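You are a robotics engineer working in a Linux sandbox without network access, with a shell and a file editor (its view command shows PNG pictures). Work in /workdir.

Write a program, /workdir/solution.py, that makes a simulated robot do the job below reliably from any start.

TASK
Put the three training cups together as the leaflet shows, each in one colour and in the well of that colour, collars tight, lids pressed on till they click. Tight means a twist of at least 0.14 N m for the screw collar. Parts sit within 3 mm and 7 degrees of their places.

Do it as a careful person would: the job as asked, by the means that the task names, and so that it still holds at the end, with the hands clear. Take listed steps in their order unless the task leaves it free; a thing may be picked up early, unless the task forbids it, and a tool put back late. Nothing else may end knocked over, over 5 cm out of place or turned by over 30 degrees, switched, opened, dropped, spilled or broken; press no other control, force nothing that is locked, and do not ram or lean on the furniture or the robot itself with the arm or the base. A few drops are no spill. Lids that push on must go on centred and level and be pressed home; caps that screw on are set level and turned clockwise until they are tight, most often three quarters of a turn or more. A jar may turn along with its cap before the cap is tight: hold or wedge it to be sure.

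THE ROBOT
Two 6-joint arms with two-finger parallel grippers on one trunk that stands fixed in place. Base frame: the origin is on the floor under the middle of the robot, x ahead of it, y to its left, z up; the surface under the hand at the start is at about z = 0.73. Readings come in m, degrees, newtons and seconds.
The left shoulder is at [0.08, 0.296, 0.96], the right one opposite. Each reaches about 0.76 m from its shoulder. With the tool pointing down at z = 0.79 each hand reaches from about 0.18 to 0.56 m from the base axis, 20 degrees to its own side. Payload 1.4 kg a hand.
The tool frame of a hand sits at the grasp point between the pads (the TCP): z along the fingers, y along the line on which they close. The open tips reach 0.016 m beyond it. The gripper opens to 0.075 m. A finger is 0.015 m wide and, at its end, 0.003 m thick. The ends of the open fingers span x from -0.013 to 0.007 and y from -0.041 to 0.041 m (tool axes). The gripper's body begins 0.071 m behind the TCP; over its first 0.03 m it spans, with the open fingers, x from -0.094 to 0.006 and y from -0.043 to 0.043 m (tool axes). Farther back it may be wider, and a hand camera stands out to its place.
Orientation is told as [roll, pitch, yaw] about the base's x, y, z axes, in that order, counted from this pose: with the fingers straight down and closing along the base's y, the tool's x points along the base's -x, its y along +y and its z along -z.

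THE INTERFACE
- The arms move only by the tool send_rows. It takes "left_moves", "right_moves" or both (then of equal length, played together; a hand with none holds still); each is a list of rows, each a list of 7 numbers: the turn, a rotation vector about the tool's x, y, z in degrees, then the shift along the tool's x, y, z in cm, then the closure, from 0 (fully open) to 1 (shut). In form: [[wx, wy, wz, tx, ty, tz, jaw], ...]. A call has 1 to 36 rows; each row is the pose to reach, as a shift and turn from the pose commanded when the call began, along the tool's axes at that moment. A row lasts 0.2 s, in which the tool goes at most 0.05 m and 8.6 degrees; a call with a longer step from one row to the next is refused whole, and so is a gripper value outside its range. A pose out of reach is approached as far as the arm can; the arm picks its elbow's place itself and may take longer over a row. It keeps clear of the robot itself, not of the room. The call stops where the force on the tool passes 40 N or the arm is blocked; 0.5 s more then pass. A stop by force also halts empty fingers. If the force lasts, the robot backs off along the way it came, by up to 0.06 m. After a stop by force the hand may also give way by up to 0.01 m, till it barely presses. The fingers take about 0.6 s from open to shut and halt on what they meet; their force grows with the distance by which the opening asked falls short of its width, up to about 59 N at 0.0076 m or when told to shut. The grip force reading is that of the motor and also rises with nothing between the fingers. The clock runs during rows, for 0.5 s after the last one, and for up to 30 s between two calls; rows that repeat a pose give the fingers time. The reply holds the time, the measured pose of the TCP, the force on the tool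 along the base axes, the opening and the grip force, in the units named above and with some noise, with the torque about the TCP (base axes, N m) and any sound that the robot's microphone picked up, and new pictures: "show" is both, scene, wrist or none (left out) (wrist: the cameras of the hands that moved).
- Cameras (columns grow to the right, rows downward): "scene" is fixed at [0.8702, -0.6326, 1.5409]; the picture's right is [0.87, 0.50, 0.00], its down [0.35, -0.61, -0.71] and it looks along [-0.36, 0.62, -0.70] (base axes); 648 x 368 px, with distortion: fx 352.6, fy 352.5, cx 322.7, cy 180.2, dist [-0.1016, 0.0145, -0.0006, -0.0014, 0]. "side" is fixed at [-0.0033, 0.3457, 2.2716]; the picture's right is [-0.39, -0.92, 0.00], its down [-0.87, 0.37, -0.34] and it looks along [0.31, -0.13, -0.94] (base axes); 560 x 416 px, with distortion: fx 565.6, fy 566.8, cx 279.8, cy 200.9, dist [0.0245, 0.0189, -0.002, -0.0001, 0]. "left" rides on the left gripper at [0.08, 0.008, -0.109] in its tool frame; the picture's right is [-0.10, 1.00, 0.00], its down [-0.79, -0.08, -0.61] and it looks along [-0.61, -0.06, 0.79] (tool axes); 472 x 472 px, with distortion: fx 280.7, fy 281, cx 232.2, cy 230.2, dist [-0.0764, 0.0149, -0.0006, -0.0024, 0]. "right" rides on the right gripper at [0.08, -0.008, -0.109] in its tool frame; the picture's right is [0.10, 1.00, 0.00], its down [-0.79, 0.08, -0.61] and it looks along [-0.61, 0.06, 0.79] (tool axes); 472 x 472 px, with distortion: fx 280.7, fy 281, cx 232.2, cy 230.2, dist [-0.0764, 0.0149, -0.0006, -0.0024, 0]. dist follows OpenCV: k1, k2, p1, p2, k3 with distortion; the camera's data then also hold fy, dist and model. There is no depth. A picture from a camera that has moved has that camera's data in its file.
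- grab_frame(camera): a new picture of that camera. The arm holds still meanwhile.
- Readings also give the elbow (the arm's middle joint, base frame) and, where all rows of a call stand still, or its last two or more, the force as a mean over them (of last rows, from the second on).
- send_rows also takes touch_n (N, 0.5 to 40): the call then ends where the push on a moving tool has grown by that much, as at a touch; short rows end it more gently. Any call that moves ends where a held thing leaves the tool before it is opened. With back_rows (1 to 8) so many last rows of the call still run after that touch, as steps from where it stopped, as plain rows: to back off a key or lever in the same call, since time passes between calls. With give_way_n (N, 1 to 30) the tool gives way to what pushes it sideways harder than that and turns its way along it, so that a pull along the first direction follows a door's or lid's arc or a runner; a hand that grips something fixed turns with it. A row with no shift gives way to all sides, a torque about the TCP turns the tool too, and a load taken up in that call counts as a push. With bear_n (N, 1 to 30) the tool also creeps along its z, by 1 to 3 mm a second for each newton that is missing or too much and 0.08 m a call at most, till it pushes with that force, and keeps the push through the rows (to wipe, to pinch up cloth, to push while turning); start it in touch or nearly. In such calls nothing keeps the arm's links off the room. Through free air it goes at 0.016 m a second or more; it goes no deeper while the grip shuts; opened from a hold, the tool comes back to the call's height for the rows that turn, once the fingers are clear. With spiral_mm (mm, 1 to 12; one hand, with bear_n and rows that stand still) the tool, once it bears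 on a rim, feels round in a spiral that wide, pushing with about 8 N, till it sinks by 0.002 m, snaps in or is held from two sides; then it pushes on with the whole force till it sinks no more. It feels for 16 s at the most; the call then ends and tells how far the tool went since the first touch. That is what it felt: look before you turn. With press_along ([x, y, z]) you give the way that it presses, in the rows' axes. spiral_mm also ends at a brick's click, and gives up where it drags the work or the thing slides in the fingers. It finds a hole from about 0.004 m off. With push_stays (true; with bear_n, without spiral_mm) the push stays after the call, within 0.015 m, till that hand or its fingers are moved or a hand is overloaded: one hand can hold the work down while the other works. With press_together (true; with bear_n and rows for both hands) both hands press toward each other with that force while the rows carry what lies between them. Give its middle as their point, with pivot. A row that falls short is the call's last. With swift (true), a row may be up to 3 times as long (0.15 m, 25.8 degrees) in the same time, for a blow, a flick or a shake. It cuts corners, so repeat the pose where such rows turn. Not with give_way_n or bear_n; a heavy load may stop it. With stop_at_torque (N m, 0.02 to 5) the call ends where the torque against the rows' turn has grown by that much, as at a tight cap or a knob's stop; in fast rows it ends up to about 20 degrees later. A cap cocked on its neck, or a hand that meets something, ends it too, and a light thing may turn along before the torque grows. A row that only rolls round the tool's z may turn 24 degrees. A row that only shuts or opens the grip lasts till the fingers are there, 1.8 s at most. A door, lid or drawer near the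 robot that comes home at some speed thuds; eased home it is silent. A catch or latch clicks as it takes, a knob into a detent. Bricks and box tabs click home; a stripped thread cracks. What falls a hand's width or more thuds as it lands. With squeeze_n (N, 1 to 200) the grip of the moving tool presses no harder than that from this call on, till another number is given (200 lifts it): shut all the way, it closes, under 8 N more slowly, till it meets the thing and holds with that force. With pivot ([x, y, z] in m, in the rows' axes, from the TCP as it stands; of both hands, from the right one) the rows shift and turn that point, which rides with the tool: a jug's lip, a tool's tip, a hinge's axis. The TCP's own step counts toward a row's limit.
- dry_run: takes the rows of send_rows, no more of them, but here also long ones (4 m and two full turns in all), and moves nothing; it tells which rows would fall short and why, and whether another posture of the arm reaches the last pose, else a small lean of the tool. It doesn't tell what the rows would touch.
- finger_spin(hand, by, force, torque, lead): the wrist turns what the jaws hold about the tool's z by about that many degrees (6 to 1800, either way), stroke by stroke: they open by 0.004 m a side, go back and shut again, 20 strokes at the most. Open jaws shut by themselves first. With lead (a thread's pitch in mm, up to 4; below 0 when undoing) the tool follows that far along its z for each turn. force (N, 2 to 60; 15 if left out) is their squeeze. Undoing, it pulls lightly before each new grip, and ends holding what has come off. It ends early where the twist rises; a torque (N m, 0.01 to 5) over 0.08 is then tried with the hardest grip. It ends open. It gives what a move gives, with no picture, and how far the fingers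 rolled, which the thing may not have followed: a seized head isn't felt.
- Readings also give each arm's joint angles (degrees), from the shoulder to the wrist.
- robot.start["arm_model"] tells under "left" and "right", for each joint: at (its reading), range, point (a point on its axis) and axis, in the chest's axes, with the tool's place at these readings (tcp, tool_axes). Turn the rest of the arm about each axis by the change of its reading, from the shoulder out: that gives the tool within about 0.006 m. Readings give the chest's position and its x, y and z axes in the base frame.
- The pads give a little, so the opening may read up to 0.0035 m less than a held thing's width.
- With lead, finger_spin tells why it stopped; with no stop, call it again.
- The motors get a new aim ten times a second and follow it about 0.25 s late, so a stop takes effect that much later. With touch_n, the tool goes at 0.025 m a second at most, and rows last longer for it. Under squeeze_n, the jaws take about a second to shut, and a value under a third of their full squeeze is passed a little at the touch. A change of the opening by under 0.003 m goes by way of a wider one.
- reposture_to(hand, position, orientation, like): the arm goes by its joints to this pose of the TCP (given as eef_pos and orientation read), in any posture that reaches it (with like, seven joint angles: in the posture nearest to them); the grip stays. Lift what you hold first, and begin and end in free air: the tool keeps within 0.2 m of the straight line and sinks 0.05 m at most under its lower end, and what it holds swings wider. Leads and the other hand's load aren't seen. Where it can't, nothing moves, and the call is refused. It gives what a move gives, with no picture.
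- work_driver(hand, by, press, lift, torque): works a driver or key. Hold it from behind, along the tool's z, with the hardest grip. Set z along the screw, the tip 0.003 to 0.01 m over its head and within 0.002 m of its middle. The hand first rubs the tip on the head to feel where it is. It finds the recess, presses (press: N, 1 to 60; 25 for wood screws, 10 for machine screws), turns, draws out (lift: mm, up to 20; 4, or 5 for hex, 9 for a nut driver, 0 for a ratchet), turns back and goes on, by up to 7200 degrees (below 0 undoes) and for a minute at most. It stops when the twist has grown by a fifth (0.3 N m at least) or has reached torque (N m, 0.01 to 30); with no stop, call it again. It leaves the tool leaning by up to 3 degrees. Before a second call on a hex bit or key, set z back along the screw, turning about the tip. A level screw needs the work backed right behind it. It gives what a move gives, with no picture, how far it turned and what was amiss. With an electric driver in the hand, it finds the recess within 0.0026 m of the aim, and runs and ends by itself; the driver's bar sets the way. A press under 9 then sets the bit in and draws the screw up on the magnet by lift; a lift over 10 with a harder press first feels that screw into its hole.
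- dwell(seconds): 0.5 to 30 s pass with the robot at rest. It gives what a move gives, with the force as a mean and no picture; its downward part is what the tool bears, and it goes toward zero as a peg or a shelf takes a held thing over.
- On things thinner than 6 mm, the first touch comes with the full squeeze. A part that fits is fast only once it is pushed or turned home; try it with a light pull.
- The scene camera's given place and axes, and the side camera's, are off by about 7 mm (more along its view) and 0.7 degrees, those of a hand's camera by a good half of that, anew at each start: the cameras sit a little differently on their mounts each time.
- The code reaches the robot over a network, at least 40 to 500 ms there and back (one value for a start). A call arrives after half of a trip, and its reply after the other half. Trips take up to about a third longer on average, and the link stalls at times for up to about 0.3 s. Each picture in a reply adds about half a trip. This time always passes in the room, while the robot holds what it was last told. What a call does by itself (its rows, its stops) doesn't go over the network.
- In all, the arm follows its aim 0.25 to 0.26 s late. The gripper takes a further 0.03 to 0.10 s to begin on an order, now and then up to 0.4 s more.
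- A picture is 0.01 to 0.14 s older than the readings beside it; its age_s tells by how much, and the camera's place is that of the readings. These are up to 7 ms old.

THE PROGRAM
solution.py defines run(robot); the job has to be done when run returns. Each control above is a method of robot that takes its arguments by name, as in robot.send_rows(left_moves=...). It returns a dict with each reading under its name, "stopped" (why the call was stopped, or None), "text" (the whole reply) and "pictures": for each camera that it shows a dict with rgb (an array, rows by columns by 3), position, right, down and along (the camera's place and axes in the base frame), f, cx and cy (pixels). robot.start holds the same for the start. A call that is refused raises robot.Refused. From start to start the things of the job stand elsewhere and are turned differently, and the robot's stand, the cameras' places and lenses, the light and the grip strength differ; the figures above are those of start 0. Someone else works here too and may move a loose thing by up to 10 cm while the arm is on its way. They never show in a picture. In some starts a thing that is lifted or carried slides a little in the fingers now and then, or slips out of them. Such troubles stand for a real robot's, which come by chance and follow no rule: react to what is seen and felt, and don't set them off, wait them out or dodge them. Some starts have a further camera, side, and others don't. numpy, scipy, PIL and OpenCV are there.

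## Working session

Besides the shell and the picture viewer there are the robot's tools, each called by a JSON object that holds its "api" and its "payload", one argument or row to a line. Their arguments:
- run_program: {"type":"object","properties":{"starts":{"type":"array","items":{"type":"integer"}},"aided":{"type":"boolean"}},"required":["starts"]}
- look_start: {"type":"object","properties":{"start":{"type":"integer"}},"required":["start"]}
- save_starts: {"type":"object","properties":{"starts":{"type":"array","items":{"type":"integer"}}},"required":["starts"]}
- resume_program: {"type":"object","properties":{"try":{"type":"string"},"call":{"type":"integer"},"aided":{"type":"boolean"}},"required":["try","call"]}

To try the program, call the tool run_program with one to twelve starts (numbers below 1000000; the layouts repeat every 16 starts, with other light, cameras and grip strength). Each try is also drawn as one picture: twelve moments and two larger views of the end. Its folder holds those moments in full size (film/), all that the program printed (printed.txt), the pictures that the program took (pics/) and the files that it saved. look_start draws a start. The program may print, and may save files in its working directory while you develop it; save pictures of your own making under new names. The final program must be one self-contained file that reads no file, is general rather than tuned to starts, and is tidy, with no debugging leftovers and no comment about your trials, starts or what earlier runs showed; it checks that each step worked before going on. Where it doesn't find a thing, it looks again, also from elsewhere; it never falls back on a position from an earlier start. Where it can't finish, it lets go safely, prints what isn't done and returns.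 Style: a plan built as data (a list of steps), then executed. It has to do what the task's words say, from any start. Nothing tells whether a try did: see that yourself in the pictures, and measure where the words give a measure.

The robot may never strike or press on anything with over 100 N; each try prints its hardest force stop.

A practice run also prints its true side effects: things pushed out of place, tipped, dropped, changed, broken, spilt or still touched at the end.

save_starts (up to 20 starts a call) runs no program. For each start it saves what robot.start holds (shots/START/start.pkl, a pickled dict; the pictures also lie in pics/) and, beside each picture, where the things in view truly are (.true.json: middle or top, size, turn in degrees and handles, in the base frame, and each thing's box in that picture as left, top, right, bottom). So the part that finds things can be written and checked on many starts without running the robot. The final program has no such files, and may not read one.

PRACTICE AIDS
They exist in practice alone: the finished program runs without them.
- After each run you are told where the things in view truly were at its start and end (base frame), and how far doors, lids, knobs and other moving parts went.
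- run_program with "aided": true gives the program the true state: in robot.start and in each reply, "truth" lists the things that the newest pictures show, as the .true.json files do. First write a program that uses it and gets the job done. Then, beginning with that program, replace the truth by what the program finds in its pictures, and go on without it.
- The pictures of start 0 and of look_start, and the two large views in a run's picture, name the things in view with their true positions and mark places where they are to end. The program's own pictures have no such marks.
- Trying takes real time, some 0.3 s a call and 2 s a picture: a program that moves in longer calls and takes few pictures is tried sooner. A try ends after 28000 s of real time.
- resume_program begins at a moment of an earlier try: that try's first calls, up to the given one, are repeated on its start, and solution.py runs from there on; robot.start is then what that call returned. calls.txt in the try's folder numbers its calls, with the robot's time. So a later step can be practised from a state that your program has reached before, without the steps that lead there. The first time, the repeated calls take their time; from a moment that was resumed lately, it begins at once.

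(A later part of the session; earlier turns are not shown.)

View /workdir/v/a.png

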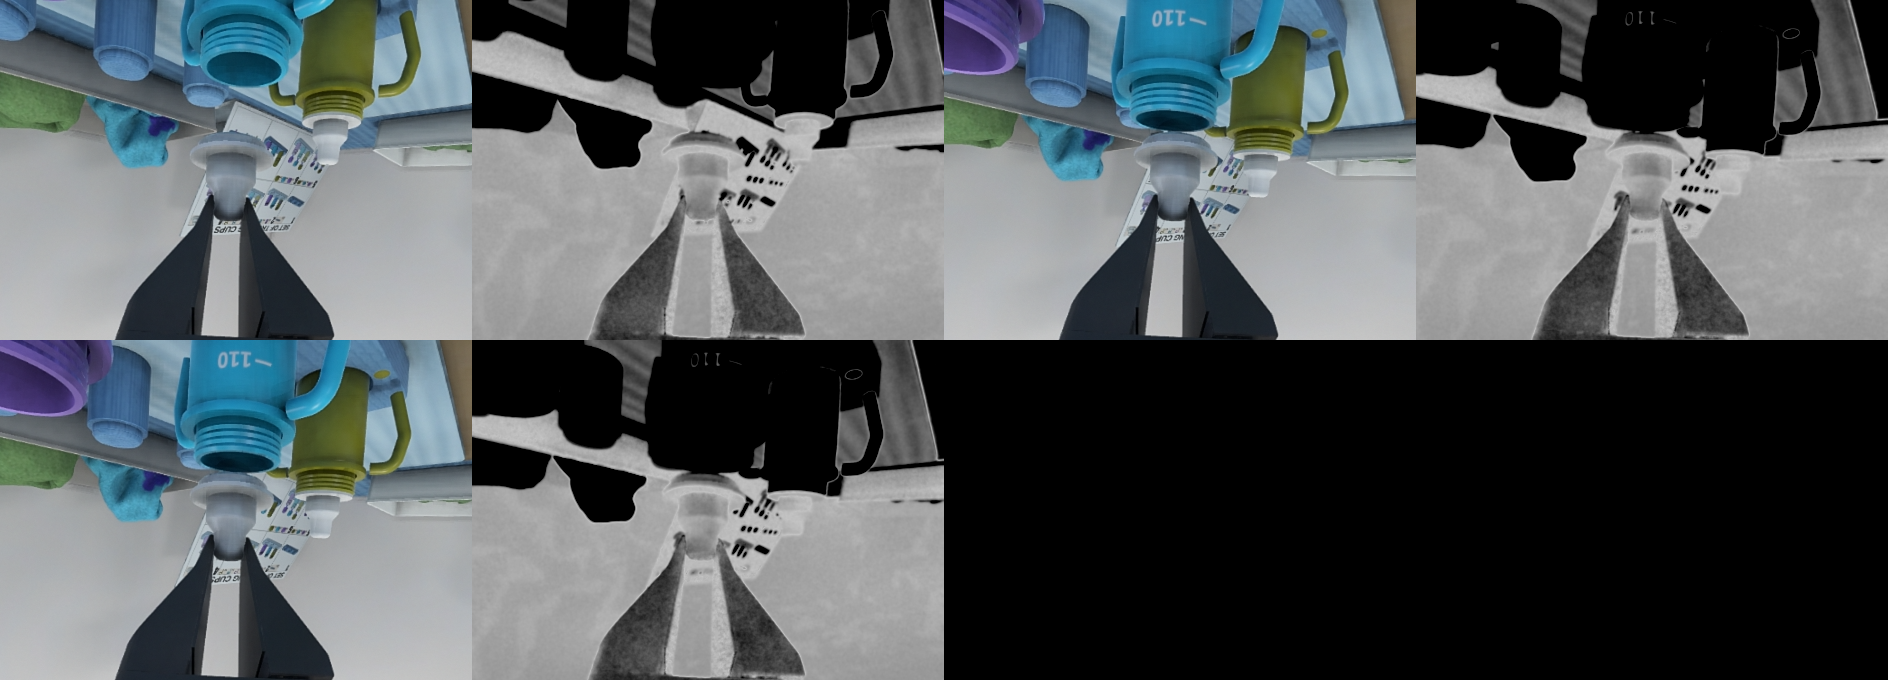

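```bash
cd /workdir; ls; wc -l src/*.py cups.py; cat src/p4_world.py
```

```text
G.pkl
__pycache__
arm_start0_left.pkl
arm_start0_right.pkl
arm_start10_left.pkl
arm_start10_right.pkl
arm_start13_left.pkl
arm_start13_right.pkl
arm_start3_left.pkl
arm_start3_right.pkl
b1.py
build.sh
c1.py
c2.py
cams.pkl
close_023_start0.pk
close_023_start3.pk
cups.py
cups_024.py
cups_026.py
cups_030.py
dev
dt_004_start0_left.pkl
dt_004_start0_right.pkl
dt_004_start10_left.pkl
dt_004_start10_right.pkl
dt_004_start13_left.pkl
dt_004_start13_right.pkl
dt_004_start3_left.pkl
dt_004_start3_right.pkl
e1.py
e2.py
ed.py
f1.py
f2.py
fing.pkl
h1.py
h2.py
h3.py
kin0.py
lab
lk.py
lp.py
mont.py
mv.py
o1.txt
o2.txt
pg.py
pg2.py
pics
pix.npy
rl.py
rt.py
runs
rv.py
s1.py
s10.py
s11.py
s12.py
s13.py
s14.py
s15.py
s16.py
s17.py
s18.py
s19.py
s2.py
s20.py
s21.py
s22.py
s23.py
s24.py
s25.py
s26.py
s27.py
s3.py
s4.py
s5.py
s6.py
s7.py
s8.py
s9.py
sc.py
shots
sl.py
so.py
sol.sh
solution.py
sq.sh
src
src_ctx6
start0
t1.py
t10.py
t11.py
t2.py
t3.py
t4.py
t5.py
t6.py
t7.py
t8.py
t9.py
tr.py
tt.py
tv.py
v
vo.py
zv.py
   214 src/p1_geo.py
   190 src/p2_shapes.py
   321 src/p3_vision.py
   466 src/p4_world.py
   375 src/p5_plan.py
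   752 src/p6_exec.py
  2318 cups.py
  4636 total

# ---------------------------------------------------------------- what is known of the world

FAIR_MATCH, GOOD_MATCH, SURE_MATCH = 0.42, 0.55, 0.72
CLOSE_RANGE = 0.42

# The workplace, measured from where the holder stands at first.
BOARD_LOW, BOARD_HIGH = np.array([-0.06, -0.43]), np.array([0.22, 0.43])
BOARD_SAMPLES = np.array([(x, y, 0) for x in np.arange(-0.04, 0.2, 0.02) for y in np.arange(-0.4, 0.41, 0.02)])
PEG_PLACES = [(0.146, y) for y in (-0.09, 0.0, 0.09)]

# How a hand holds a part: its pose in the tool's frame, the axis it may swivel round, its width, its pose before.
Hold = namedtuple("Hold", "side grip swivel width taken_from")


@dataclass(eq=False)
class Part:
    kind: str
    colour: int
    index: int
    pose: np.ndarray = None
    last_place: np.ndarray = None
    sightings: int = 0
    misses: int = 0
    trust: float = 0.0
    seen: Match = None
    fitted: bool = False
    rest_tilts: list = field(default_factory=list)

    @property
    def shape(self):
        return SHAPES[self.kind]

    @property
    def middle(self):
        return carry(self.pose, self.shape.centre[None])[0]

    @property
    def slot(self):
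        start = 2 * ERROR_COUNT + 6 * self.index
        return slice(start, start + 6)

    def __str__(self):
        return self.kind if self.colour in (None, WHITE) else f"{COLOUR_NAMES[self.colour]} {self.kind}"


class World:
    """Kalman filter over both arms' reading errors and the poses of all parts."""

    def __init__(self):
        self.holder = Part("holder", None, 0)
        self.parts = [self.holder]
        for kind in ASSEMBLY:
            for colour in CUP_COLOURS:
                self.parts.append(Part(kind, WHITE if kind == "spout" else colour, len(self.parts)))
        self.errors = {side: ERROR_MEAN.copy() for side in SIDES}
        self.error_slot = {side: slice(i * ERROR_COUNT, (i + 1) * ERROR_COUNT) for i, side in enumerate(SIDES)}
        self.mounts, self.last_reading = {}, {}
        self.workplace, self.surveyed = Part("board", None, len(self.parts)), False
        self.board_chromas = {side: [] for side in SIDES}
        self.held = self.hold = self.grip = None
        self.downhill = UP
        self.doubt = np.diag(np.r_[ERROR_SIZE, ERROR_SIZE, np.ones(6 * len(self.parts) + 6)] ** 2)

    @property
    def board(self):
        return self.workplace.pose

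    def true_pose(self, side, reading):
        return nudge(reading, error_basis(side, reading) @ self.errors[side])

    def reading_for(self, side, pose):
        """What the arm reads when its tool is truly at the pose."""
        reading = pose
        for _ in range(3):
            reading = nudge(pose, -error_basis(side, reading) @ self.errors[side])
        return reading

    def nominal(self, side, poses):
        """True tool poses as an arm without errors in its stand and its tool's seat would have them."""
        errors, base = self.errors[side], shift(*shoulder(side))
        return base @ inverse(nudge(base, errors[16:22])) @ poses @ inverse(nudge(np.eye(4), errors[:6]))

    def loose(self):
        """The parts whose place is known and that no hand holds."""
        return [part for part in self.parts if part.pose is not None and part is not self.held]

    def missing(self):
        return [part for part in self.parts if part.pose is None]

    def pegs(self):
        return [] if self.board is None else [self.board @ shift(x, y) for x, y in PEG_PLACES]

    def well(self, colour):
        return self.holder.pose @ shift(*self.holder.shape.well(colour))

    def solids(self, *but):
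        """(shape, colour, pose) of everything that can hide a part."""
        return ([(part.shape, part.colour, part.pose) for part in self.parts
                 if part.pose is not None and part not in but]
                + [(SHAPES["peg"], -1, pose) for pose in self.pegs()])

    def in_work_area(self, point):
        x, y = point[:2] if self.board is None else (point - self.board[:3, 3])[:2] + (0.48, 0)
        return 0.18 < point[0] and x < 0.77 and -0.65 < y < 0.47

    def put(self, part, pose, doubt):
        """Forget what was known of the part and give it a new pose."""
        part.pose, part.misses, part.trust = pose, 0, 0.0
        self.doubt[part.slot, :] = self.doubt[:, part.slot] = 0
        self.doubt[part.slot, part.slot] = doubt

    def attach(self, part, base, pose, doubt):
        """Give the part a pose that is known relative to another part."""
        self.put(part, pose, doubt)
        link = lever(pose[:3, 3] - base.pose[:3, 3])
        self.doubt[part.slot, :] += link @ self.doubt[base.slot, :]
        self.doubt[:, part.slot] += self.doubt[:, base.slot] @ link.T

    def lose(self, part):
        if part.pose is not None:
            part.last_place = part.middle
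        part.pose, part.trust, part.fitted = None, 0.0, False
        if part is self.held:
            self.held = None

    def take(self, part, hold):
        """From now on the part's state is its pose in the tool's frame."""
        self.held, self.hold, self.grip, part.fitted = part, hold, hold.grip, False
        self.put(part, part.pose, self.grip_doubt(1.2 * MM, 0.4 * MM))

    def grip_doubt(self, slide, play):
        """Covariance of a grip that may slide between the pads but hardly give across them."""
        doubt = np.diag([slide, play, slide, 50 * play, 45 * slide, 50 * play]) ** 2
        doubt[3:, 3:] += np.outer(self.hold.swivel, self.hold.swivel) * (60 * slide) ** 2
        about = lever(self.grip[:3, 3] - (0, 0, 7 * MM))
        return about @ doubt @ about.T

    def jostle(self, parts, doubt):
        """The parts may have been moved a little, all together."""
        links = np.zeros((len(self.doubt), 6))
        for part in parts:
            links[part.slot] = lever(part.pose[:3, 3] - parts[0].pose[:3, 3])
        self.doubt += links @ doubt @ links.T

    def correct(self, rows, surprise):
        """Kalman update with measurements of unit variance."""
        gain = np.linalg.solve(rows @ self.doubt @ rows.T + np.eye(len(rows)), rows @ self.doubt).T
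        step = gain @ surprise
        self.doubt -= gain @ rows @ self.doubt
        self.doubt = (self.doubt + self.doubt.T) / 2
        for side, slot in self.error_slot.items():
            self.errors[side] += step[slot]
        for part in self.loose() + [self.workplace] * (self.board is not None):
            part.pose = nudge(part.pose, step[part.slot])
        if self.held:
            self.grip = nudge(self.grip, step[self.held.slot])

    def aim(self, view):
        view.tool = self.true_pose(view.side, view.reading)
        view.camera = view.tool @ self.mounts[view.side]
        if self.held and self.hold.side == view.side:
            self.held.pose = view.tool @ self.grip

    def relative_rows(self, view, part):
        """How the state moves the part relative to the camera."""
        rows = np.zeros((6, len(self.doubt)))
        if part is self.held:
            rows[:, part.slot] = np.kron(np.eye(2), view.tool[:3, :3])
        else:
            rows[:, part.slot] = np.eye(6)
            arm = part.pose[:3, 3] - view.tool[:3, 3]
            rows[:, self.error_slot[view.side]] = -lever(arm) @ error_basis(view.side, view.reading)
        return rows

    def measurement(self, view, part, match):
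        """A match as rows and surprises of unit variance, allowing for the outline's own errors."""
        ray = match.middle - view.camera[:3, 3]
        depth, angle = (0.002, 0.15 * DEG) if part is self.holder else (0.006, 1.0 * DEG)
        floor = spread(0, 0, angle, angle)
        floor[:3, :3] = 0.0007 ** 2 * (ray @ ray) * np.eye(3) + depth ** 2 * np.outer(ray, ray)
        about = lever(match.pose[:3, 3] - match.middle)
        soften = np.eye(6) + match.information @ about @ floor @ about.T
        information, pull = np.linalg.solve(soften, match.information), np.linalg.solve(soften, match.pull)
        values, vectors = np.linalg.eigh((information + information.T) / 2)
        root, vectors = np.sqrt(values[values > 1]), vectors[:, values > 1].T
        surprise = root * (vectors @ offset(match.pose, part.pose)) + vectors @ pull / root
        return root[:, None] * vectors @ self.relative_rows(view, part), surprise

    def disagreement(self, rows, surprise):
        return surprise @ np.linalg.solve(rows @ self.doubt @ rows.T + np.eye(len(rows)), surprise)

    def telling(self, view, part, match):
        """Whether a match is good enough to overrule the estimate."""
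        count, quality = (80, 0.68) if part.fitted else (60, GOOD_MATCH)
        close = np.linalg.norm(match.middle - view.camera[:3, 3]) < CLOSE_RANGE
        return close and match.count > count and match.quality > quality

    def fuse(self, view, part, match):
        """Take a match in; if it disagrees with the estimate, the part has moved."""
        if part is self.held:
            if self.disagreement(*self.measurement(view, part, match)) > 25:
                self.put(part, part.pose, self.grip_doubt(4 * MM, 0.5 * MM))
        elif part.sightings and not self.telling(view, part, match):
            if self.disagreement(*self.measurement(view, part, match)) > 35:
                part.trust *= 0.9
                return
        elif self.disagreement(*self.measurement(view, part, match)) > 60:
            self.put(part, *self.at_rest(part.kind, match.pose))
            if self.disagreement(*self.measurement(view, part, match)) > 60:
                self.put(part, match.pose, spread(0.03, 8 * MM, 12 * DEG, 20 * DEG))
        self.correct(*self.measurement(view, part, match))
        self.aim(view)
        part.seen, part.misses, part.trust = match, 0, max(part.trust, match.quality)
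        part.sightings += 1

    def ground(self, point, margin=0.0):
        """Height of what a thing at the point stands on; None in a well or near the board's edge."""
        if self.board is None:
            return None
        if self.holder.pose is not None and any(np.linalg.norm((point - self.well(colour)[:3, 3])[:2]) < 0.012
                                                for colour in CUP_COLOURS):
            return None
        place = carry(inverse(self.board), point[None])[0, :2]
        inside = min((place - BOARD_LOW).min(), (BOARD_HIGH - place).min())
        return None if abs(inside) < margin else BOARD_Z if inside > 0 else TABLE_Z

    def at_rest(self, kind, pose):
        """A rough pose made level where the part can only stand level, and its covariance."""
        level = turn((0, 0, heading_of(pose)))
        if kind == "holder":
            return frame(level, (*pose[:2, 3], BOARD_Z)), spread(0.05, 0.2 * MM, 0.05 * DEG, 20 * DEG)
        ground = self.ground(pose[:3, 3], 0.035)
        if kind != "ring" and ground and tilt_of(pose) < 25 * DEG and abs(pose[2, 3] - ground) < 0.02:
            return frame(level, (*pose[:2, 3], ground)), spread(0.03, 0.3 * MM, 0.3 * DEG, 20 * DEG)
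        return pose, spread(0.03, 5 * MM, 12 * DEG, 20 * DEG)

    def wander(self, view):
        """The arm's remainder error fades with the way since its last picture."""
        step = offset(view.reading, self.last_reading.get(view.side, view.reading))
        self.last_reading[view.side] = view.reading
        keep = 0.9 * math.exp(-np.linalg.norm(step[:3]) / 0.15 - np.linalg.norm(step[3:]) / 0.7)
        end = self.error_slot[view.side].stop
        rest = slice(end - 6, end)
        self.errors[view.side][-6:] *= keep
        self.doubt[rest, :] *= keep
        self.doubt[:, rest] *= keep
        self.doubt[rest, rest] += np.diag(ERROR_SIZE[-6:] ** 2) * (1 - keep ** 2)

    def share_in_view(self, view, part):
        return view.shows(carry(inverse(view.camera) @ part.pose, part.shape.cloud[::7])).mean()

    def track(self, view, part):
        """Find a known part again near its expected place."""
        rows = self.relative_rows(view, part)
        doubt = rows @ self.doubt @ rows.T
        distance = np.linalg.norm(part.middle - view.camera[:3, 3])
        blur = math.sqrt(np.trace(doubt[:3, :3]) / 3) * view.focal / distance
        others = self.solids(part)
        match = match_shape(view, part.shape, part.colour, part.pose, doubt + spread(MM, MM, DEG, 3 * DEG), others,
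                            [reach for reach in (24, 16, 10, 6) if reach < 4 * blur] + [4, 2])
        if match is None or match.count < 30:
            return
        if match.quality < SURE_MATCH and match.count > 45:
            wider = match_shape(view, part.shape, part.colour, part.pose,
                                doubt + spread(10 * MM, 4 * MM, 6 * DEG, 15 * DEG), others, (16, 10, 6, 4, 2))
            if wider and wider.count > 30 and wider.quality > max(match.quality + 0.1, GOOD_MATCH + 0.1):
                match = wider
        if match.quality > GOOD_MATCH:
            self.fuse(view, part, match)
        elif distance < CLOSE_RANGE:
            part.trust = 0.0
            part.misses += match.quality < 0.4 and match.count > 45

    def follow(self, view, part):
        """Track a part, and give it up as lost when it keeps failing to show."""
        self.track(view, part)
        if not part.fitted:
            if part.misses >= np.clip(part.sightings, 1, 2):
                self.lose(part)
        elif part.kind == "cup" and part.misses >= 4:
            stack = [other for other in self.loose()
                     if other.fitted and np.linalg.norm((other.pose - part.pose)[:2, 3]) < 0.02]
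            for other in stack * all(other.kind != "collar" for other in stack):
                self.lose(other)

    def follow_grip(self, view):
        """Find the held part again: where it was, or else slid down some way between the pads."""
        part, axes, others = self.held, np.kron(np.eye(2), view.tool[:3, :3]), self.solids(self.held)
        least = 55 if part.kind == "ring" else 30

        def fit(grip, doubt, reaches):
            match = match_shape(view, part.shape, part.colour, view.tool @ grip, axes @ doubt @ axes.T, others, reaches)
            return match.quality if match and match.count > least else 0, grip, doubt, match

        self.doubt[part.slot, part.slot] += self.grip_doubt(0.3 * MM, 0)
        doubt = self.doubt[part.slot, part.slot] + spread(MM, MM, DEG, 3 * DEG)
        quality, _, _, match = fit(self.grip, doubt, (6, 4, 2))
        before, self.downhill = self.downhill, unit(-view.tool[2, :3] * (1, 0, 1))
        if quality < SURE_MATCH + 0.05:
            ways = [self.downhill] + [before, unit(before + self.downhill)] * bool(before @ self.downhill < 0.95)
            slides = [*2.5 * MM * circle(6)[:, [0, 2, 1]],
                      *(way * length * MM for way in ways for length in range(3, 28, 3))]
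            fits = [fit(shift(*slide) @ self.grip, self.grip_doubt(1.5 * MM, 0.4 * MM)
                        + 0.04 * np.pad(np.outer(slide, slide), (0, 3)), (6, 4, 3, 2)) for slide in slides]
            scores = [entry[0] - min(15 * np.linalg.norm(slide), 0.12) for entry, slide in zip(fits, slides)]
            if max(scores) > max(quality, FAIR_MATCH):
                quality, self.grip, doubt, match = fits[np.argmax(scores)]
                self.put(part, view.tool @ self.grip, doubt)
        if quality > FAIR_MATCH:
            self.fuse(view, part, match)

    def find_heading(self, ring, view):
        """Take in a picture after the ring may have turned on its cup by any angle."""
        self.prepare(view)
        fits = [match_shape(view, ring.shape, ring.colour, ring.pose @ spin(angle * DEG), spread(MM, MM, DEG, 10 * DEG),
                            self.solids(ring), (10, 6, 3, 2)) for angle in np.arange(0, 180, 7.5)]
        best = max(fits, key=lambda match: match.quality ** 3 * match.count if match else 0)
        if best:
            ring.pose = ring.pose @ spin(heading_of(best.pose) - heading_of(ring.pose))
        self.jostle([ring], spread(0, 0, 0, 10 * DEG))
        self.observe(view)

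    def find_holder(self, view):
        """Two coloured well floors at the right distance give the holder's pose."""
        shape = self.holder.shape
        floors = [(colour, view.on_level(pixel, BOARD_Z + shape.FLOOR)) for colour in CUP_COLOURS
                  for pixel, _ in blobs(view.mask(colour), 120)[:6]]
        matches = []
        for first, a in floors:
            for second, b in floors:
                if second == first + 1 and abs(np.linalg.norm(a - b) / shape.PITCH - 1) < 0.2:
                    pose = (frame(turn((0, 0, math.atan2(b[0] - a[0], a[1] - b[1]))), (a + b) / 2)
                            @ shift(*-(shape.well(first) + shape.well(second)) / 2))
                    matches.append(match_shape(view, shape, None, pose, spread(0.02, 0.02, 4 * DEG, 6 * DEG),
                                               [], (14, 10, 7, 5, 3, 2)))
        matches = [match for match in matches if match and match.quality > GOOD_MATCH and match.count > 120]
        if matches:
            best = max(matches, key=lambda match: match.quality)
            self.put(self.holder, *self.at_rest("holder", best.pose))
            self.correct(*self.measurement(view, self.holder, best))
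            self.aim(view)
            self.track(view, self.holder)

    def silhouettes(self, view, solids):
        """Mask of the pixels that the solids cover."""
        mask = np.zeros((view.height, view.width), np.uint8)
        for shape, _, pose in solids:
            points = carry(inverse(view.camera) @ pose, shape.cloud)
            pixels = np.round(view.pixels(points[points[:, 2] > 0.03])).astype(np.int32)
            if len(pixels) > 3:
                cv2.fillConvexPoly(mask, cv2.convexHull(pixels), 1)
        return cv2.dilate(mask, np.ones((5, 5), np.uint8)) > 0

    def unsure(self, colour):
        """The parts of a colour that are missing or were never seen well where they are thought to be."""
        return [part for part in self.parts if part.colour == colour and part is not self.held and not part.fitted
                and (part.pose is None or part.trust < SURE_MATCH or part.sightings < 2 and not part.seen)]

    def detect(self, view, colour):
        """Explain patches of one colour that no surely known part accounts for."""
        kinds = ("spout",) if colour == WHITE else ("cup", "ring", "collar", "lid")
        tried = []
        while self.unsure(colour) and len(tried) < 6:
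            vague = self.unsure(colour)
            solids = self.solids(*vague)
            if self.holder.pose is not None and colour != WHITE:
                solids.append((SHAPES["floor"], colour, self.well(colour)))
            mask = view.mask(colour) & ~self.silhouettes(view, [solid for solid in solids if solid[1] == colour])
            fresh = []
            for pixel, area in blobs(mask, 80):
                place = view.on_level(pixel, BOARD_Z + 0.02)
                distance = np.linalg.norm(place - view.camera[:3, 3])
                if (self.in_work_area(place) and distance < 0.55 and area * (distance / view.focal / MM) ** 2 > 250
                        and all(np.linalg.norm(pixel - other) > 4 for other in tried)):
                    fresh.append(pixel)
            if not fresh:
                return
            tried.append(fresh[0])
            unknown = self.silhouettes(view, [solid for solid in solids if solid[0] is not self.holder.shape])
            unknown |= (view.hidden > 0) | (view.rgb[..., 0] >= GLARE)
            fits = []
            for support in self.supports(view, fresh[0]):
                fits += self.explain(view, colour, likely_poses(view, fresh[0], mask, unknown, kinds, support), solids)
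            if fits:
                self.adopt(view, vague, *max(fits, key=lambda fit: fit[0])[1:])

    def supports(self, view, pixel):
        """Heights of what a part seen at the pixel may lie on: the table, the holder or a cup."""
        levels = {(TABLE_Z + BOARD_Z) / 2}
        for part in self.loose() * self.surveyed:
            if part is self.holder or part.fitted and part.kind in ("cup", "collar"):
                cloud = carry(part.pose, part.shape.cloud)
                top = round(cloud[:, 2].max(), 2)
                if np.linalg.norm((cloud - view.on_level(pixel, top + 0.015))[:, :2], axis=1).min() < 0.03:
                    levels.add(top)
        return levels

    def explain(self, view, colour, guesses, solids):
        """(evidence, kind, match) for each of the better guesses that fits the picture's edges."""
        fits, wanted = [], [part.kind for part in self.unsure(colour)]
        guesses = sorted(guesses, key=lambda guess: -guess[0])
        for overlap, kind, pose in guesses[:6]:
            if overlap > max(0.3, 0.75 * guesses[0][0]):
                pose, doubt = self.at_rest(kind, pose)
                match = match_shape(view, SHAPES[kind], colour, pose, doubt + spread(0, 3 * MM, DEG, 0),
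                                    solids, (8, 6, 4, 3, 2))
                if match and match.count > 45 and match.quality > GOOD_MATCH + 0.05 and self.in_work_area(match.middle):
                    evidence = match.count ** 0.7 * (match.quality - 0.45) * overlap
                    fits.append((evidence * (1.4 if kind in wanted else 1), kind, match))
        return fits

    def adopt(self, view, vague, kind, match):
        """Give a new find to an unsure part of its kind, unless that part explains the picture as well."""
        middle = carry(match.pose, SHAPES[kind].centre[None])[0]
        gaps = {part: 0.15 if part.pose is None else np.linalg.norm(part.middle - middle) for part in vague}
        there = [part for part in vague if gaps[part] < 0.03]
        if any(part.seen and part.seen.quality > match.quality - 0.04 for part in there):
            return
        fitting = [part for part in vague if part.kind == kind and (part in there or not part.seen)]
        if fitting:
            for part in there:
                self.lose(part)
            part = min(fitting, key=lambda part: gaps[part] + 0.2 * (part not in there and part.trust > 0))
            self.put(part, *self.at_rest(kind, match.pose))
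            part.sightings = 0
            self.fuse(view, part, match)

    def balance(self, view):
        """Sort the picture's colours, with the pale board as the camera's colour reference."""
        chromas = self.board_chromas[view.side]
        if self.board is not None and self.held is None:
            points = carry(inverse(view.camera) @ self.board, BOARD_SAMPLES)
            pixels = view.pixels(points[view.shows(points)]).astype(int)
            found = view.chroma[pixels[:, 1], pixels[:, 0]]
            found = found[np.linalg.norm(found - BOARD_CHROMA, axis=1) < 0.15]
            if len(found) > 60:
                chromas.append(np.median(found, 0))
        view.classify(np.median(chromas, 0) if chromas else BOARD_CHROMA)

    def prepare(self, view):
        view.hide_gripper(self.mounts[view.side])
        self.aim(view)
        self.balance(view)

    def observe(self, view):
        """Take in one picture: follow the known parts and search it for the missing ones."""
        self.wander(view)
        self.prepare(view)
        for part in self.parts:
            part.seen = None
        if self.held:
            self.follow_grip(view)
        if self.holder.pose is None:
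            self.find_holder(view)
        elif self.share_in_view(view, self.holder) > 0.15:
            self.follow(view, self.holder)
        if self.holder.seen and not self.surveyed:
            self.attach(self.workplace, self.holder, self.holder.pose, np.zeros((6, 6)))
            self.balance(view)
        for part in sorted(self.loose(), key=lambda part: -part.sightings):
            if part is not self.holder and part.pose is not None and self.share_in_view(view, part) > 0.25:
                self.follow(view, part)
        for colour in (*CUP_COLOURS, WHITE):
            self.detect(view, colour)
```

```bash
cd /workdir; cat src/p6_exec.py | sed -n 1,400p
```

```text
# ---------------------------------------------------------------- one arm

MAX_ROWS = 36
DITHER = np.array([0.6, 1.4, -1.2, 1.0, 0.9, 0.8]) * DEG
USUAL_LAG = np.array([0, -0.1, -0.2, -0.2, 0, 0]) * DEG
FULL_SQUEEZE = 200


def paced(path, reach, swing):
    """Rows along a path, each at most `reach` and `swing` long, that start and end gently."""
    steps = [offset(b, a) for a, b in zip(path, path[1:])]
    marks = np.cumsum([0] + [max(np.linalg.norm(step[:3]) / reach, np.linalg.norm(step[3:]) / swing, 1e-6)
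                             for step in steps])
    counts = np.arange(math.ceil(marks[-1]) + 3) + 1
    speeds = np.minimum(np.minimum(counts, counts[::-1]), 3)
    places = np.interp(marks[-1] * np.cumsum(speeds) / speeds.sum(), marks, np.arange(len(path)))
    return [nudge(path[i], (place - i) * steps[i]) for place in places for i in [min(int(place), len(steps) - 1)]]


class Arm:
    """Moves one hand. Poses are true ones; commands are in the terms of the arm's readings."""

    def __init__(self, robot, world, side):
        self.robot, self.world, self.side = robot, world, side
        self.reply = robot.start
        self.command, self.opening = self.reading, FULL_OPENING
        self.lag, self.learning_rate = USUAL_LAG.copy(), 0.25
        self.parked = self.adrift = False

    @property
    def reading(self):
        return tool_reading(self.reply, self.side)

    @property
    def pose(self):
        return self.world.true_pose(self.side, self.reading)

    @property
    def width(self):
        return self.reply[self.side + "_gripper_width"]

    @property
    def held(self):
        return self.world.held if self.world.held and self.world.hold.side == self.side else None

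    def send(self, commands, **options):
        """Run through the commands; gives the reason if a stop ended that early."""
        self.parked = False
        while len(commands):
            rows = []
            for step in inverse(self.command) @ np.array(commands[:MAX_ROWS]):
                rotation = turn_vector(step[:3, :3]) / DEG
                if np.linalg.norm(rotation) > 150:
                    break
                rows.append([*rotation.tolist(), *(100 * step[:3, 3]).tolist(), float(1 - self.opening / FULL_OPENING)])
            self.reply = self.robot.send_rows(**{self.side + "_moves": rows}, **options)
            stop = self.reply["stopped"] or ("out of reach" in self.reply["text"] and "a pose was out of reach")
            self.command, commands = self.reading if stop else commands[len(rows) - 1], commands[len(rows):]
            self.adrift |= bool(stop)
            part = self.held
            if part and (self.width < 1.5 * MM or self.reply[self.side + "_grip_force"] < 4):
                part.pose = self.pose @ self.world.grip
                self.world.lose(part)
                raise Trouble(f"the {part} slipped out of the fingers")
            if stop:
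                return stop
        return None

    def move(self, commands):
        stop = self.send(commands)
        if stop:
            raise Trouble(f"the {self.side} arm did not get through: {stop}")

    def regain(self):
        """After a stop the command is only roughly known: set it anew, in free air."""
        if self.adrift:
            command = within_reach(self.side, self.command)
            angles = Rotation.from_matrix(command[:3, :3] @ POINTING_DOWN).as_euler("xyz", degrees=True)
            with contextlib.suppress(self.robot.Refused):
                self.reply = self.robot.reposture_to(
                    hand=self.side, position=command[:3, 3].tolist(), orientation=angles.tolist(),
                    like=list(self.reply[self.side + "_joint angles"]))
                self.command, self.adrift, self.learning_rate = command, bool(self.reply["stopped"]), 0.8

    def command_for(self, pose):
        reading = within_reach(self.side, self.world.reading_for(self.side, pose))
        return chain(self.side, joints(self.side, reading)[0] + self.lag)[0]

    def travel(self, pose):
        """Go to the pose through free air."""
        self.regain()
        points = hand_points(round(self.width, 3))
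        if self.held:
            points = np.r_[points, carry(self.world.grip, self.held.shape.cloud[::5])]
        path = Planner(self.world).route(self.side, self.command, self.command_for(pose), points)
        self.move([*paced(path, 0.025 if self.held else 0.04, 7.5 * DEG), path[-1]])
        self.regain()

    def glide(self, pose):
        self.move(paced([self.command, self.command_for(pose)], 0.012, 4 * DEG))

    def creep(self, *poses, pace=7 * MM, free=True):
        """Go slowly through the poses, shaking the joints a little so that friction does not hold them back."""
        corners = [self.command, *map(self.command_for, poses)]
        rows = [row for leg in zip(corners, corners[1:]) for row in paced(leg, pace, 2.5 * DEG)]
        path = joints(self.side, np.array(rows))[0]
        sizes = [1] * (len(path) - 2) + list(np.linspace(1, 0, 7))
        self.move([chain(self.side, path[min(i + 1, len(path) - 1)] + (-1) ** i * size * DITHER)[0]
                   for i, size in enumerate(sizes)])
        behind = path[-1] - joints(self.side, self.reading)[0]
        if free and not self.adrift and np.abs(behind - self.lag).max() < 1.5 * DEG:
            self.lag += self.learning_rate * (behind - self.lag)
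            self.learning_rate = max(0.6 * self.learning_rate, 0.25)

    def error(self, pose, point=(0, 0, 0)):
        """The step that is left to the pose, at a point of the tool."""
        return offset(pose @ shift(*point), self.pose @ shift(*point))

    def settle(self, pose, tolerance=1.5 * MM):
        """Come to rest at the pose; its height counts half."""
        for _ in range(5):
            if np.linalg.norm(self.error(pose)[:3] * (1, 1, 0.5)) < tolerance:
                return
            self.creep(pose)
        if np.linalg.norm(self.error(pose)[:3]) > 6 * MM:
            raise Trouble(f"something is in the way of the {self.side} hand")

    def view(self):
        self.send([self.command], show="wrist")
        return View(self.reply, self.side)

    def look(self):
        self.world.observe(self.view())

    def open(self, opening):
        opening = min(opening, FULL_OPENING)
        if self.held:
            self.world.held = None
        if opening != self.opening:
            self.opening = opening
            self.send([self.command] * 2)

    def make_ready(self, opening):
        """Set the opening of the empty fingers, first lifting them clear of anything that they would sweep."""
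        sweep = np.concatenate([finger_points(gap, 6 * MM) for gap in np.linspace(self.width, opening, 8)])
        lifted = np.array([shift(z=height) @ self.pose for height in np.arange(0, 0.09, 0.02)])
        first = np.argmax(np.minimum(Planner(self.world).clearance(lifted, sweep), 0.012))
        if first and opening != self.opening:
            self.travel(lifted[first])
        self.open(opening)

    def close(self, squeeze, width):
        """Grip a thing of the given width."""
        self.opening = 0.0
        self.send([self.command] * 2, squeeze_n=squeeze)
        if not -4.5 * MM < self.width - width < 3 * MM:
            raise Trouble(f"the {self.side} hand did not get the grip it meant to")

    def back_off(self):
        """Draw the fingers back along their own length."""
        self.glide(self.pose @ shift(z=-STANDOFF))

    def rise(self, height):
        self.glide(shift(z=height + 4 * MM) @ self.pose)

    def park(self):
        if not self.parked:
            sign = SIDES[self.side]
            self.travel(frame(hand_axes(sign * 45 * DEG, 10 * DEG), (0.28, sign * 0.52, 0.98)))
            self.parked = True


# ---------------------------------------------------------------- the job

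# A close fit is begun tipped, with the low side hooked on the rim first. Each row of such
# a way holds the height over the rim, the shift toward the low side, and the tilt.
INTO_WELL = ((12, -3, 12), (-1.5, -3, 12), (-2.5, 2.5, 12), (-4.5, 2, 5), (-7, 0, 0))
OVER_NECK = ((12, 3, 12), (-1.5, 3, 12), (-2.5, -2.5, 12), (-4.5, -2, 5), (-7, 0, 0))
INTO_NECK = ((12, -2, 12), (0, -2, 12), (-2, 3, 12), (-4, 5, 6), (-7, 4, 0), (-7, 0, 0))
LEVEL = ((7, 0, 0), (0, 0, 0), (-7, 0, 0))

# For each part: what it sits on, its height over the cup's bottom when set on, how deep it
# then is in or over its base, how far above that it is clear of everything on the cup, its
# way in, and how hard it is held.
Seat = namedtuple("Seat", "base height entry clear way squeeze")
SEATS = {
    "cup": Seat("holder", 0.0, 19.6 * MM, 20 * MM, INTO_WELL, 15),
    "ring": Seat("cup", 80 * MM, 18 * MM, 18 * MM, OVER_NECK, 15),
    "spout": Seat("cup", 91.8 * MM, 6 * MM, 7 * MM, INTO_NECK, 30),
    "collar": Seat("cup", 91 * MM, 7 * MM, 39 * MM, LEVEL, 15),
    "lid": Seat("collar", 109.5 * MM, 2 * MM, 21 * MM, LEVEL, 15),
}
HOME_HEIGHTS = {"collar": 84.5 * MM, "lid": 103.5 * MM}
COLLAR_GRIP, LID_GRIP = 99.5 * MM, 124 * MM
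TRIES_IN_A_ROW, TRIES_IN_ALL = 3, 9
TIGHT_TORQUE = 0.16

SURVEY = {"left": [(0.48, 0.05), (0.64, 0.12), (0.62, 0.36), (0.42, 0.44), (0.36, 0.24)],
          "right": [(0.48, 0.0), (0.66, -0.1), (0.64, -0.33), (0.5, -0.47), (0.38, -0.34), (0.36, -0.12)]}


def clear_height(part):
    """How far a part has to be lifted to be clear of its seat, or of its neighbours on the table."""
    return max(SEATS[part.kind].clear + 0.01, 0.03)


def alike(a, b, distance, angle):
    step = offset(a, b)
    return np.linalg.norm(step[:3]) < distance and np.linalg.norm(step[3:]) < angle


class Job:
    def __init__(self, robot):
        self.robot, self.world = robot, World()
        self.arms = {side: Arm(robot, self.world, side) for side in SIDES}
        self.chosen = {(part.kind, part.colour): part for part in self.world.parts if part.colour != WHITE}
        self.tries = Counter()

    def arm(self, side):
        """The arm, once the other one is out of its way."""
        for other in self.arms.values():
            if other.side != side:
                other.park()
        return self.arms[side]

    # ------------------------------------------------------------ finding things

    def face(self, side, point, distance=0.3, swing=0.0):
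        """Bring the hand's camera to bear on a point; gives the arm, or None if it cannot."""
        pose = Planner(self.world).vantage(side, point, distance, swing)
        if pose is None:
            return None
        arm = self.arm(side)
        arm.travel(pose)
        if not arm.held:
            arm.open(FULL_OPENING)
        return arm

    def look_at(self, point, distance=0.3, swing=0.0):
        for side in sorted(SIDES, key=lambda side: -SIDES[side] * point[1] + 0.08 * self.arms[side].parked):
            arm = self.face(side, point, distance, -SIDES[side] * swing)
            if arm:
                return arm.look()

    def survey(self):
        """Look over the whole table, with the fingers in the pictures telling how each camera sits."""
        for side, places in SURVEY.items():
            arms = (self.face(side, np.array([*place, BOARD_Z]), 0.32) for place in places)
            views = [arm.view() for arm in arms if arm] + [View(self.robot.start, side)]
            self.world.mounts[side] = steady_mount(views)
            for view in views:
                self.world.observe(view)
        self.search(self.world.holder)
        self.world.surveyed = True
        for part in self.world.missing():
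            self.search(part, rounds=1, needed=False)

    def search(self, part, rounds=3, needed=True):
        """Look from more places until the part is found, first where it last was."""
        places = [np.array([*place, BOARD_Z]) for places in SURVEY.values() for place in places]
        if part.last_place is not None:
            near = np.r_[part.last_place[:2], BOARD_Z]
            places = sorted([near, *places], key=lambda place: np.linalg.norm(place - near))
        for distance, swing in ((0.29, 25 * DEG), (0.26, -25 * DEG), (0.22, 0))[:rounds]:
            for place in places:
                if part.pose is None:
                    self.look_at(place, distance, swing)
        if part.pose is None and needed:
            raise Trouble(f"the {part} is nowhere to be seen")

    # ------------------------------------------------------------ seats

    def base(self, kind, colour):
        return self.world.holder if kind == "cup" else self.chosen[SEATS[kind].base, colour]

    def seat(self, kind, colour):
        """Where the part rests when it is set on; a ring's handles then lie across the holder."""
        world, base = self.world, self.base(kind, colour)
        self.search(base)
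        if kind == "cup":
            return world.well(colour)
        height = self.chosen["cup", colour].pose[2, 3] + SEATS[kind].height
        over = base.pose[:3, 3] + base.pose[:3, 2] * (height - base.pose[2, 3])
        holder = world.board if world.holder.pose is None else world.holder.pose
        return shift(*over) @ spin(heading_of(holder) + math.pi / 2)

    def sits(self, part, colour):
        """Whether the part is level and at its seat."""
        gap = part.pose[:3, 3] - self.seat(part.kind, colour)[:3, 3]
        play = 4 * MM if part.kind in ("spout", "lid") else 3 * MM
        return (np.linalg.norm(gap[:2]) < play and -8 * MM * (part.kind in HOME_HEIGHTS) - 2.5 * MM < gap[2] < 2.5 * MM
                and tilt_of(part.pose) < 6 * DEG)

    def skew(self, colour):
        """How far the ring's handles are turned from lying across the holder."""
        return wrapped(heading_of(self.chosen["ring", colour].pose) - heading_of(self.seat("ring", colour)), math.pi)

    def note_fitted(self, part, colour):
        """A part that sits is level, and as near the middle of its base as its play allows."""
        seat = self.seat(part.kind, colour)
        home = part.kind in HOME_HEIGHTS
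        pose = shift(*seat[:2, 3], part.pose[2, 3] if home else seat[2, 3]) @ spin(heading_of(part.pose))
        play = 1.2 * MM if part.kind == "spout" else 0.6 * MM
        doubt = spread(play, MM if home else 0.3 * MM, 0.3 * DEG, 2 * DEG)
        self.world.attach(part, self.base(part.kind, colour), pose, doubt)
        part.fitted = True

    def disturb(self, colour):
        """Work on a cup may shift it in its well, and the holder on the board."""
        world = self.world
        fitted = [part for part in world.loose() if part.fitted or part is world.holder]
        world.jostle(fitted, spread(0.5 * MM, 0, 0, 0.2 * DEG))
        world.jostle([part for (_, tint), part in self.chosen.items() if tint == colour and part in fitted],
                     spread(0.5 * MM, 0, 0.1 * DEG, 0))

    def goals(self, kind, colour):
        """(pose, cost) of the ways to set a part on; a ring may have to be turned in a second go."""
        seat = self.world.well(colour) @ shift(z=SEATS[kind].height) @ spin(math.pi / 2)
        if kind != "ring":
            return [(seat, 0)]
        return [(seat @ spin(angle * DEG), abs(angle) / 30 if abs(angle) < 20 else 4)
                for angle in sorted(range(-90, 90, 15), key=abs)]

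    # ------------------------------------------------------------ moving parts

    def pick(self, part, side, grasp):
        """Take the part, unless a close look shows that it is not where it was thought to be."""
        arm, planned = self.arm(side), part.pose @ grasp.pose
        arm.make_ready(grasp.opening)
        arm.travel(planned @ shift(z=-STANDOFF))
        arm.look()
        if not part.seen:
            self.world.lose(part)
        if not part.seen or not alike(part.pose @ grasp.pose, planned, 8 * MM, 10 * DEG):
            return
        hand = part.pose @ grasp.pose
        arm.creep(hand @ shift(z=-STANDOFF), hand)
        arm.settle(hand)
        arm.close(SEATS[part.kind].squeeze, grasp.width)
        slip = offset(inverse(arm.pose) @ hand, np.eye(4))
        square = frame(turn(math.asin(grasp.swivel[1]) * unit(cross((0, 1, 0), grasp.swivel))))
        grip = shift(slip[0], 0, slip[2]) @ at_pads(square) @ inverse(grasp.pose)
        self.world.take(part, Hold(side, grip, square[:3, :3] @ grasp.swivel, grasp.width, part.pose))
        arm.rise(clear_height(part))
        arm.look()

    def line_up(self, arm, place, tolerance):
        """Bring the held part to `place()` by sight."""
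        part = arm.held
        for _ in range(3):
            arm.creep(place() @ inverse(self.world.grip))
            arm.look()
            miss = np.linalg.norm(offset(place(), part.pose)[:2])
            if part.seen and miss < tolerance:
                return
        if not part.seen or miss > tolerance + 4 * MM:
            raise Trouble(f"the {part} cannot be lined up with its seat")

    def insert(self, arm, base, target):
        """Lower the held part onto `target()`, its seat on the base."""
        world, part = self.world, arm.held
        seat = SEATS[part.kind]

        def hand(place):
            return place @ inverse(world.grip)

        def above(height, ahead=0.0):
            return shift(x=ahead, z=height) @ target()

        def way(low_side, ahead=0.0):
            """The poses from just over the rim to well inside it."""
            return [nudge(above(max(seat.entry + height * MM, -MM), ahead),
                          np.r_[aside * MM * low_side, tilt * DEG * cross(UP, low_side)])
                    for height, aside, tilt in (seat.way if low_side.any() else LEVEL)]

        def sinks(*places):
            arm.creep(*map(hand, places), pace=2.5 * MM, free=False)
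            return (arm.pose @ world.grip)[2, 3] - places[-1][2, 3] < 4 * MM

        def is_seated():
            arm.look()
            gap = offset(part.pose, target())
            return np.linalg.norm(gap[:2]) < 7 * MM and gap[2] < max(seat.entry / 2, 4.5 * MM)

        low_sides = self.low_sides(arm, base, lambda low_side: hand(way(low_side)[2]))
        arm.travel(hand(shift(z=seat.clear - seat.entry + 0.014) @ way(low_sides[0])[0]))
        arm.look()
        if seat.clear > seat.entry + 0.01:
            self.line_up(arm, lambda: above(seat.clear + 7 * MM), 3 * MM)
        for ahead, low_side in zip((0, -2 * MM, 2 * MM, -3.5 * MM), low_sides * 4):
            self.line_up(arm, lambda: way(low_side, ahead)[0], 1.8 * MM)
            if sinks(*way(low_side, ahead)[1:]) and (seat.entry < 0.01 or sinks(above(-MM))) and is_seated():
                return
            arm.creep(hand(above(seat.entry + 9 * MM)))
            world.jostle([base], spread(0.7 * MM, 0, 0, 0))
        raise Trouble(f"the {part} would not go on")

    def low_sides(self, arm, base, hand):
```

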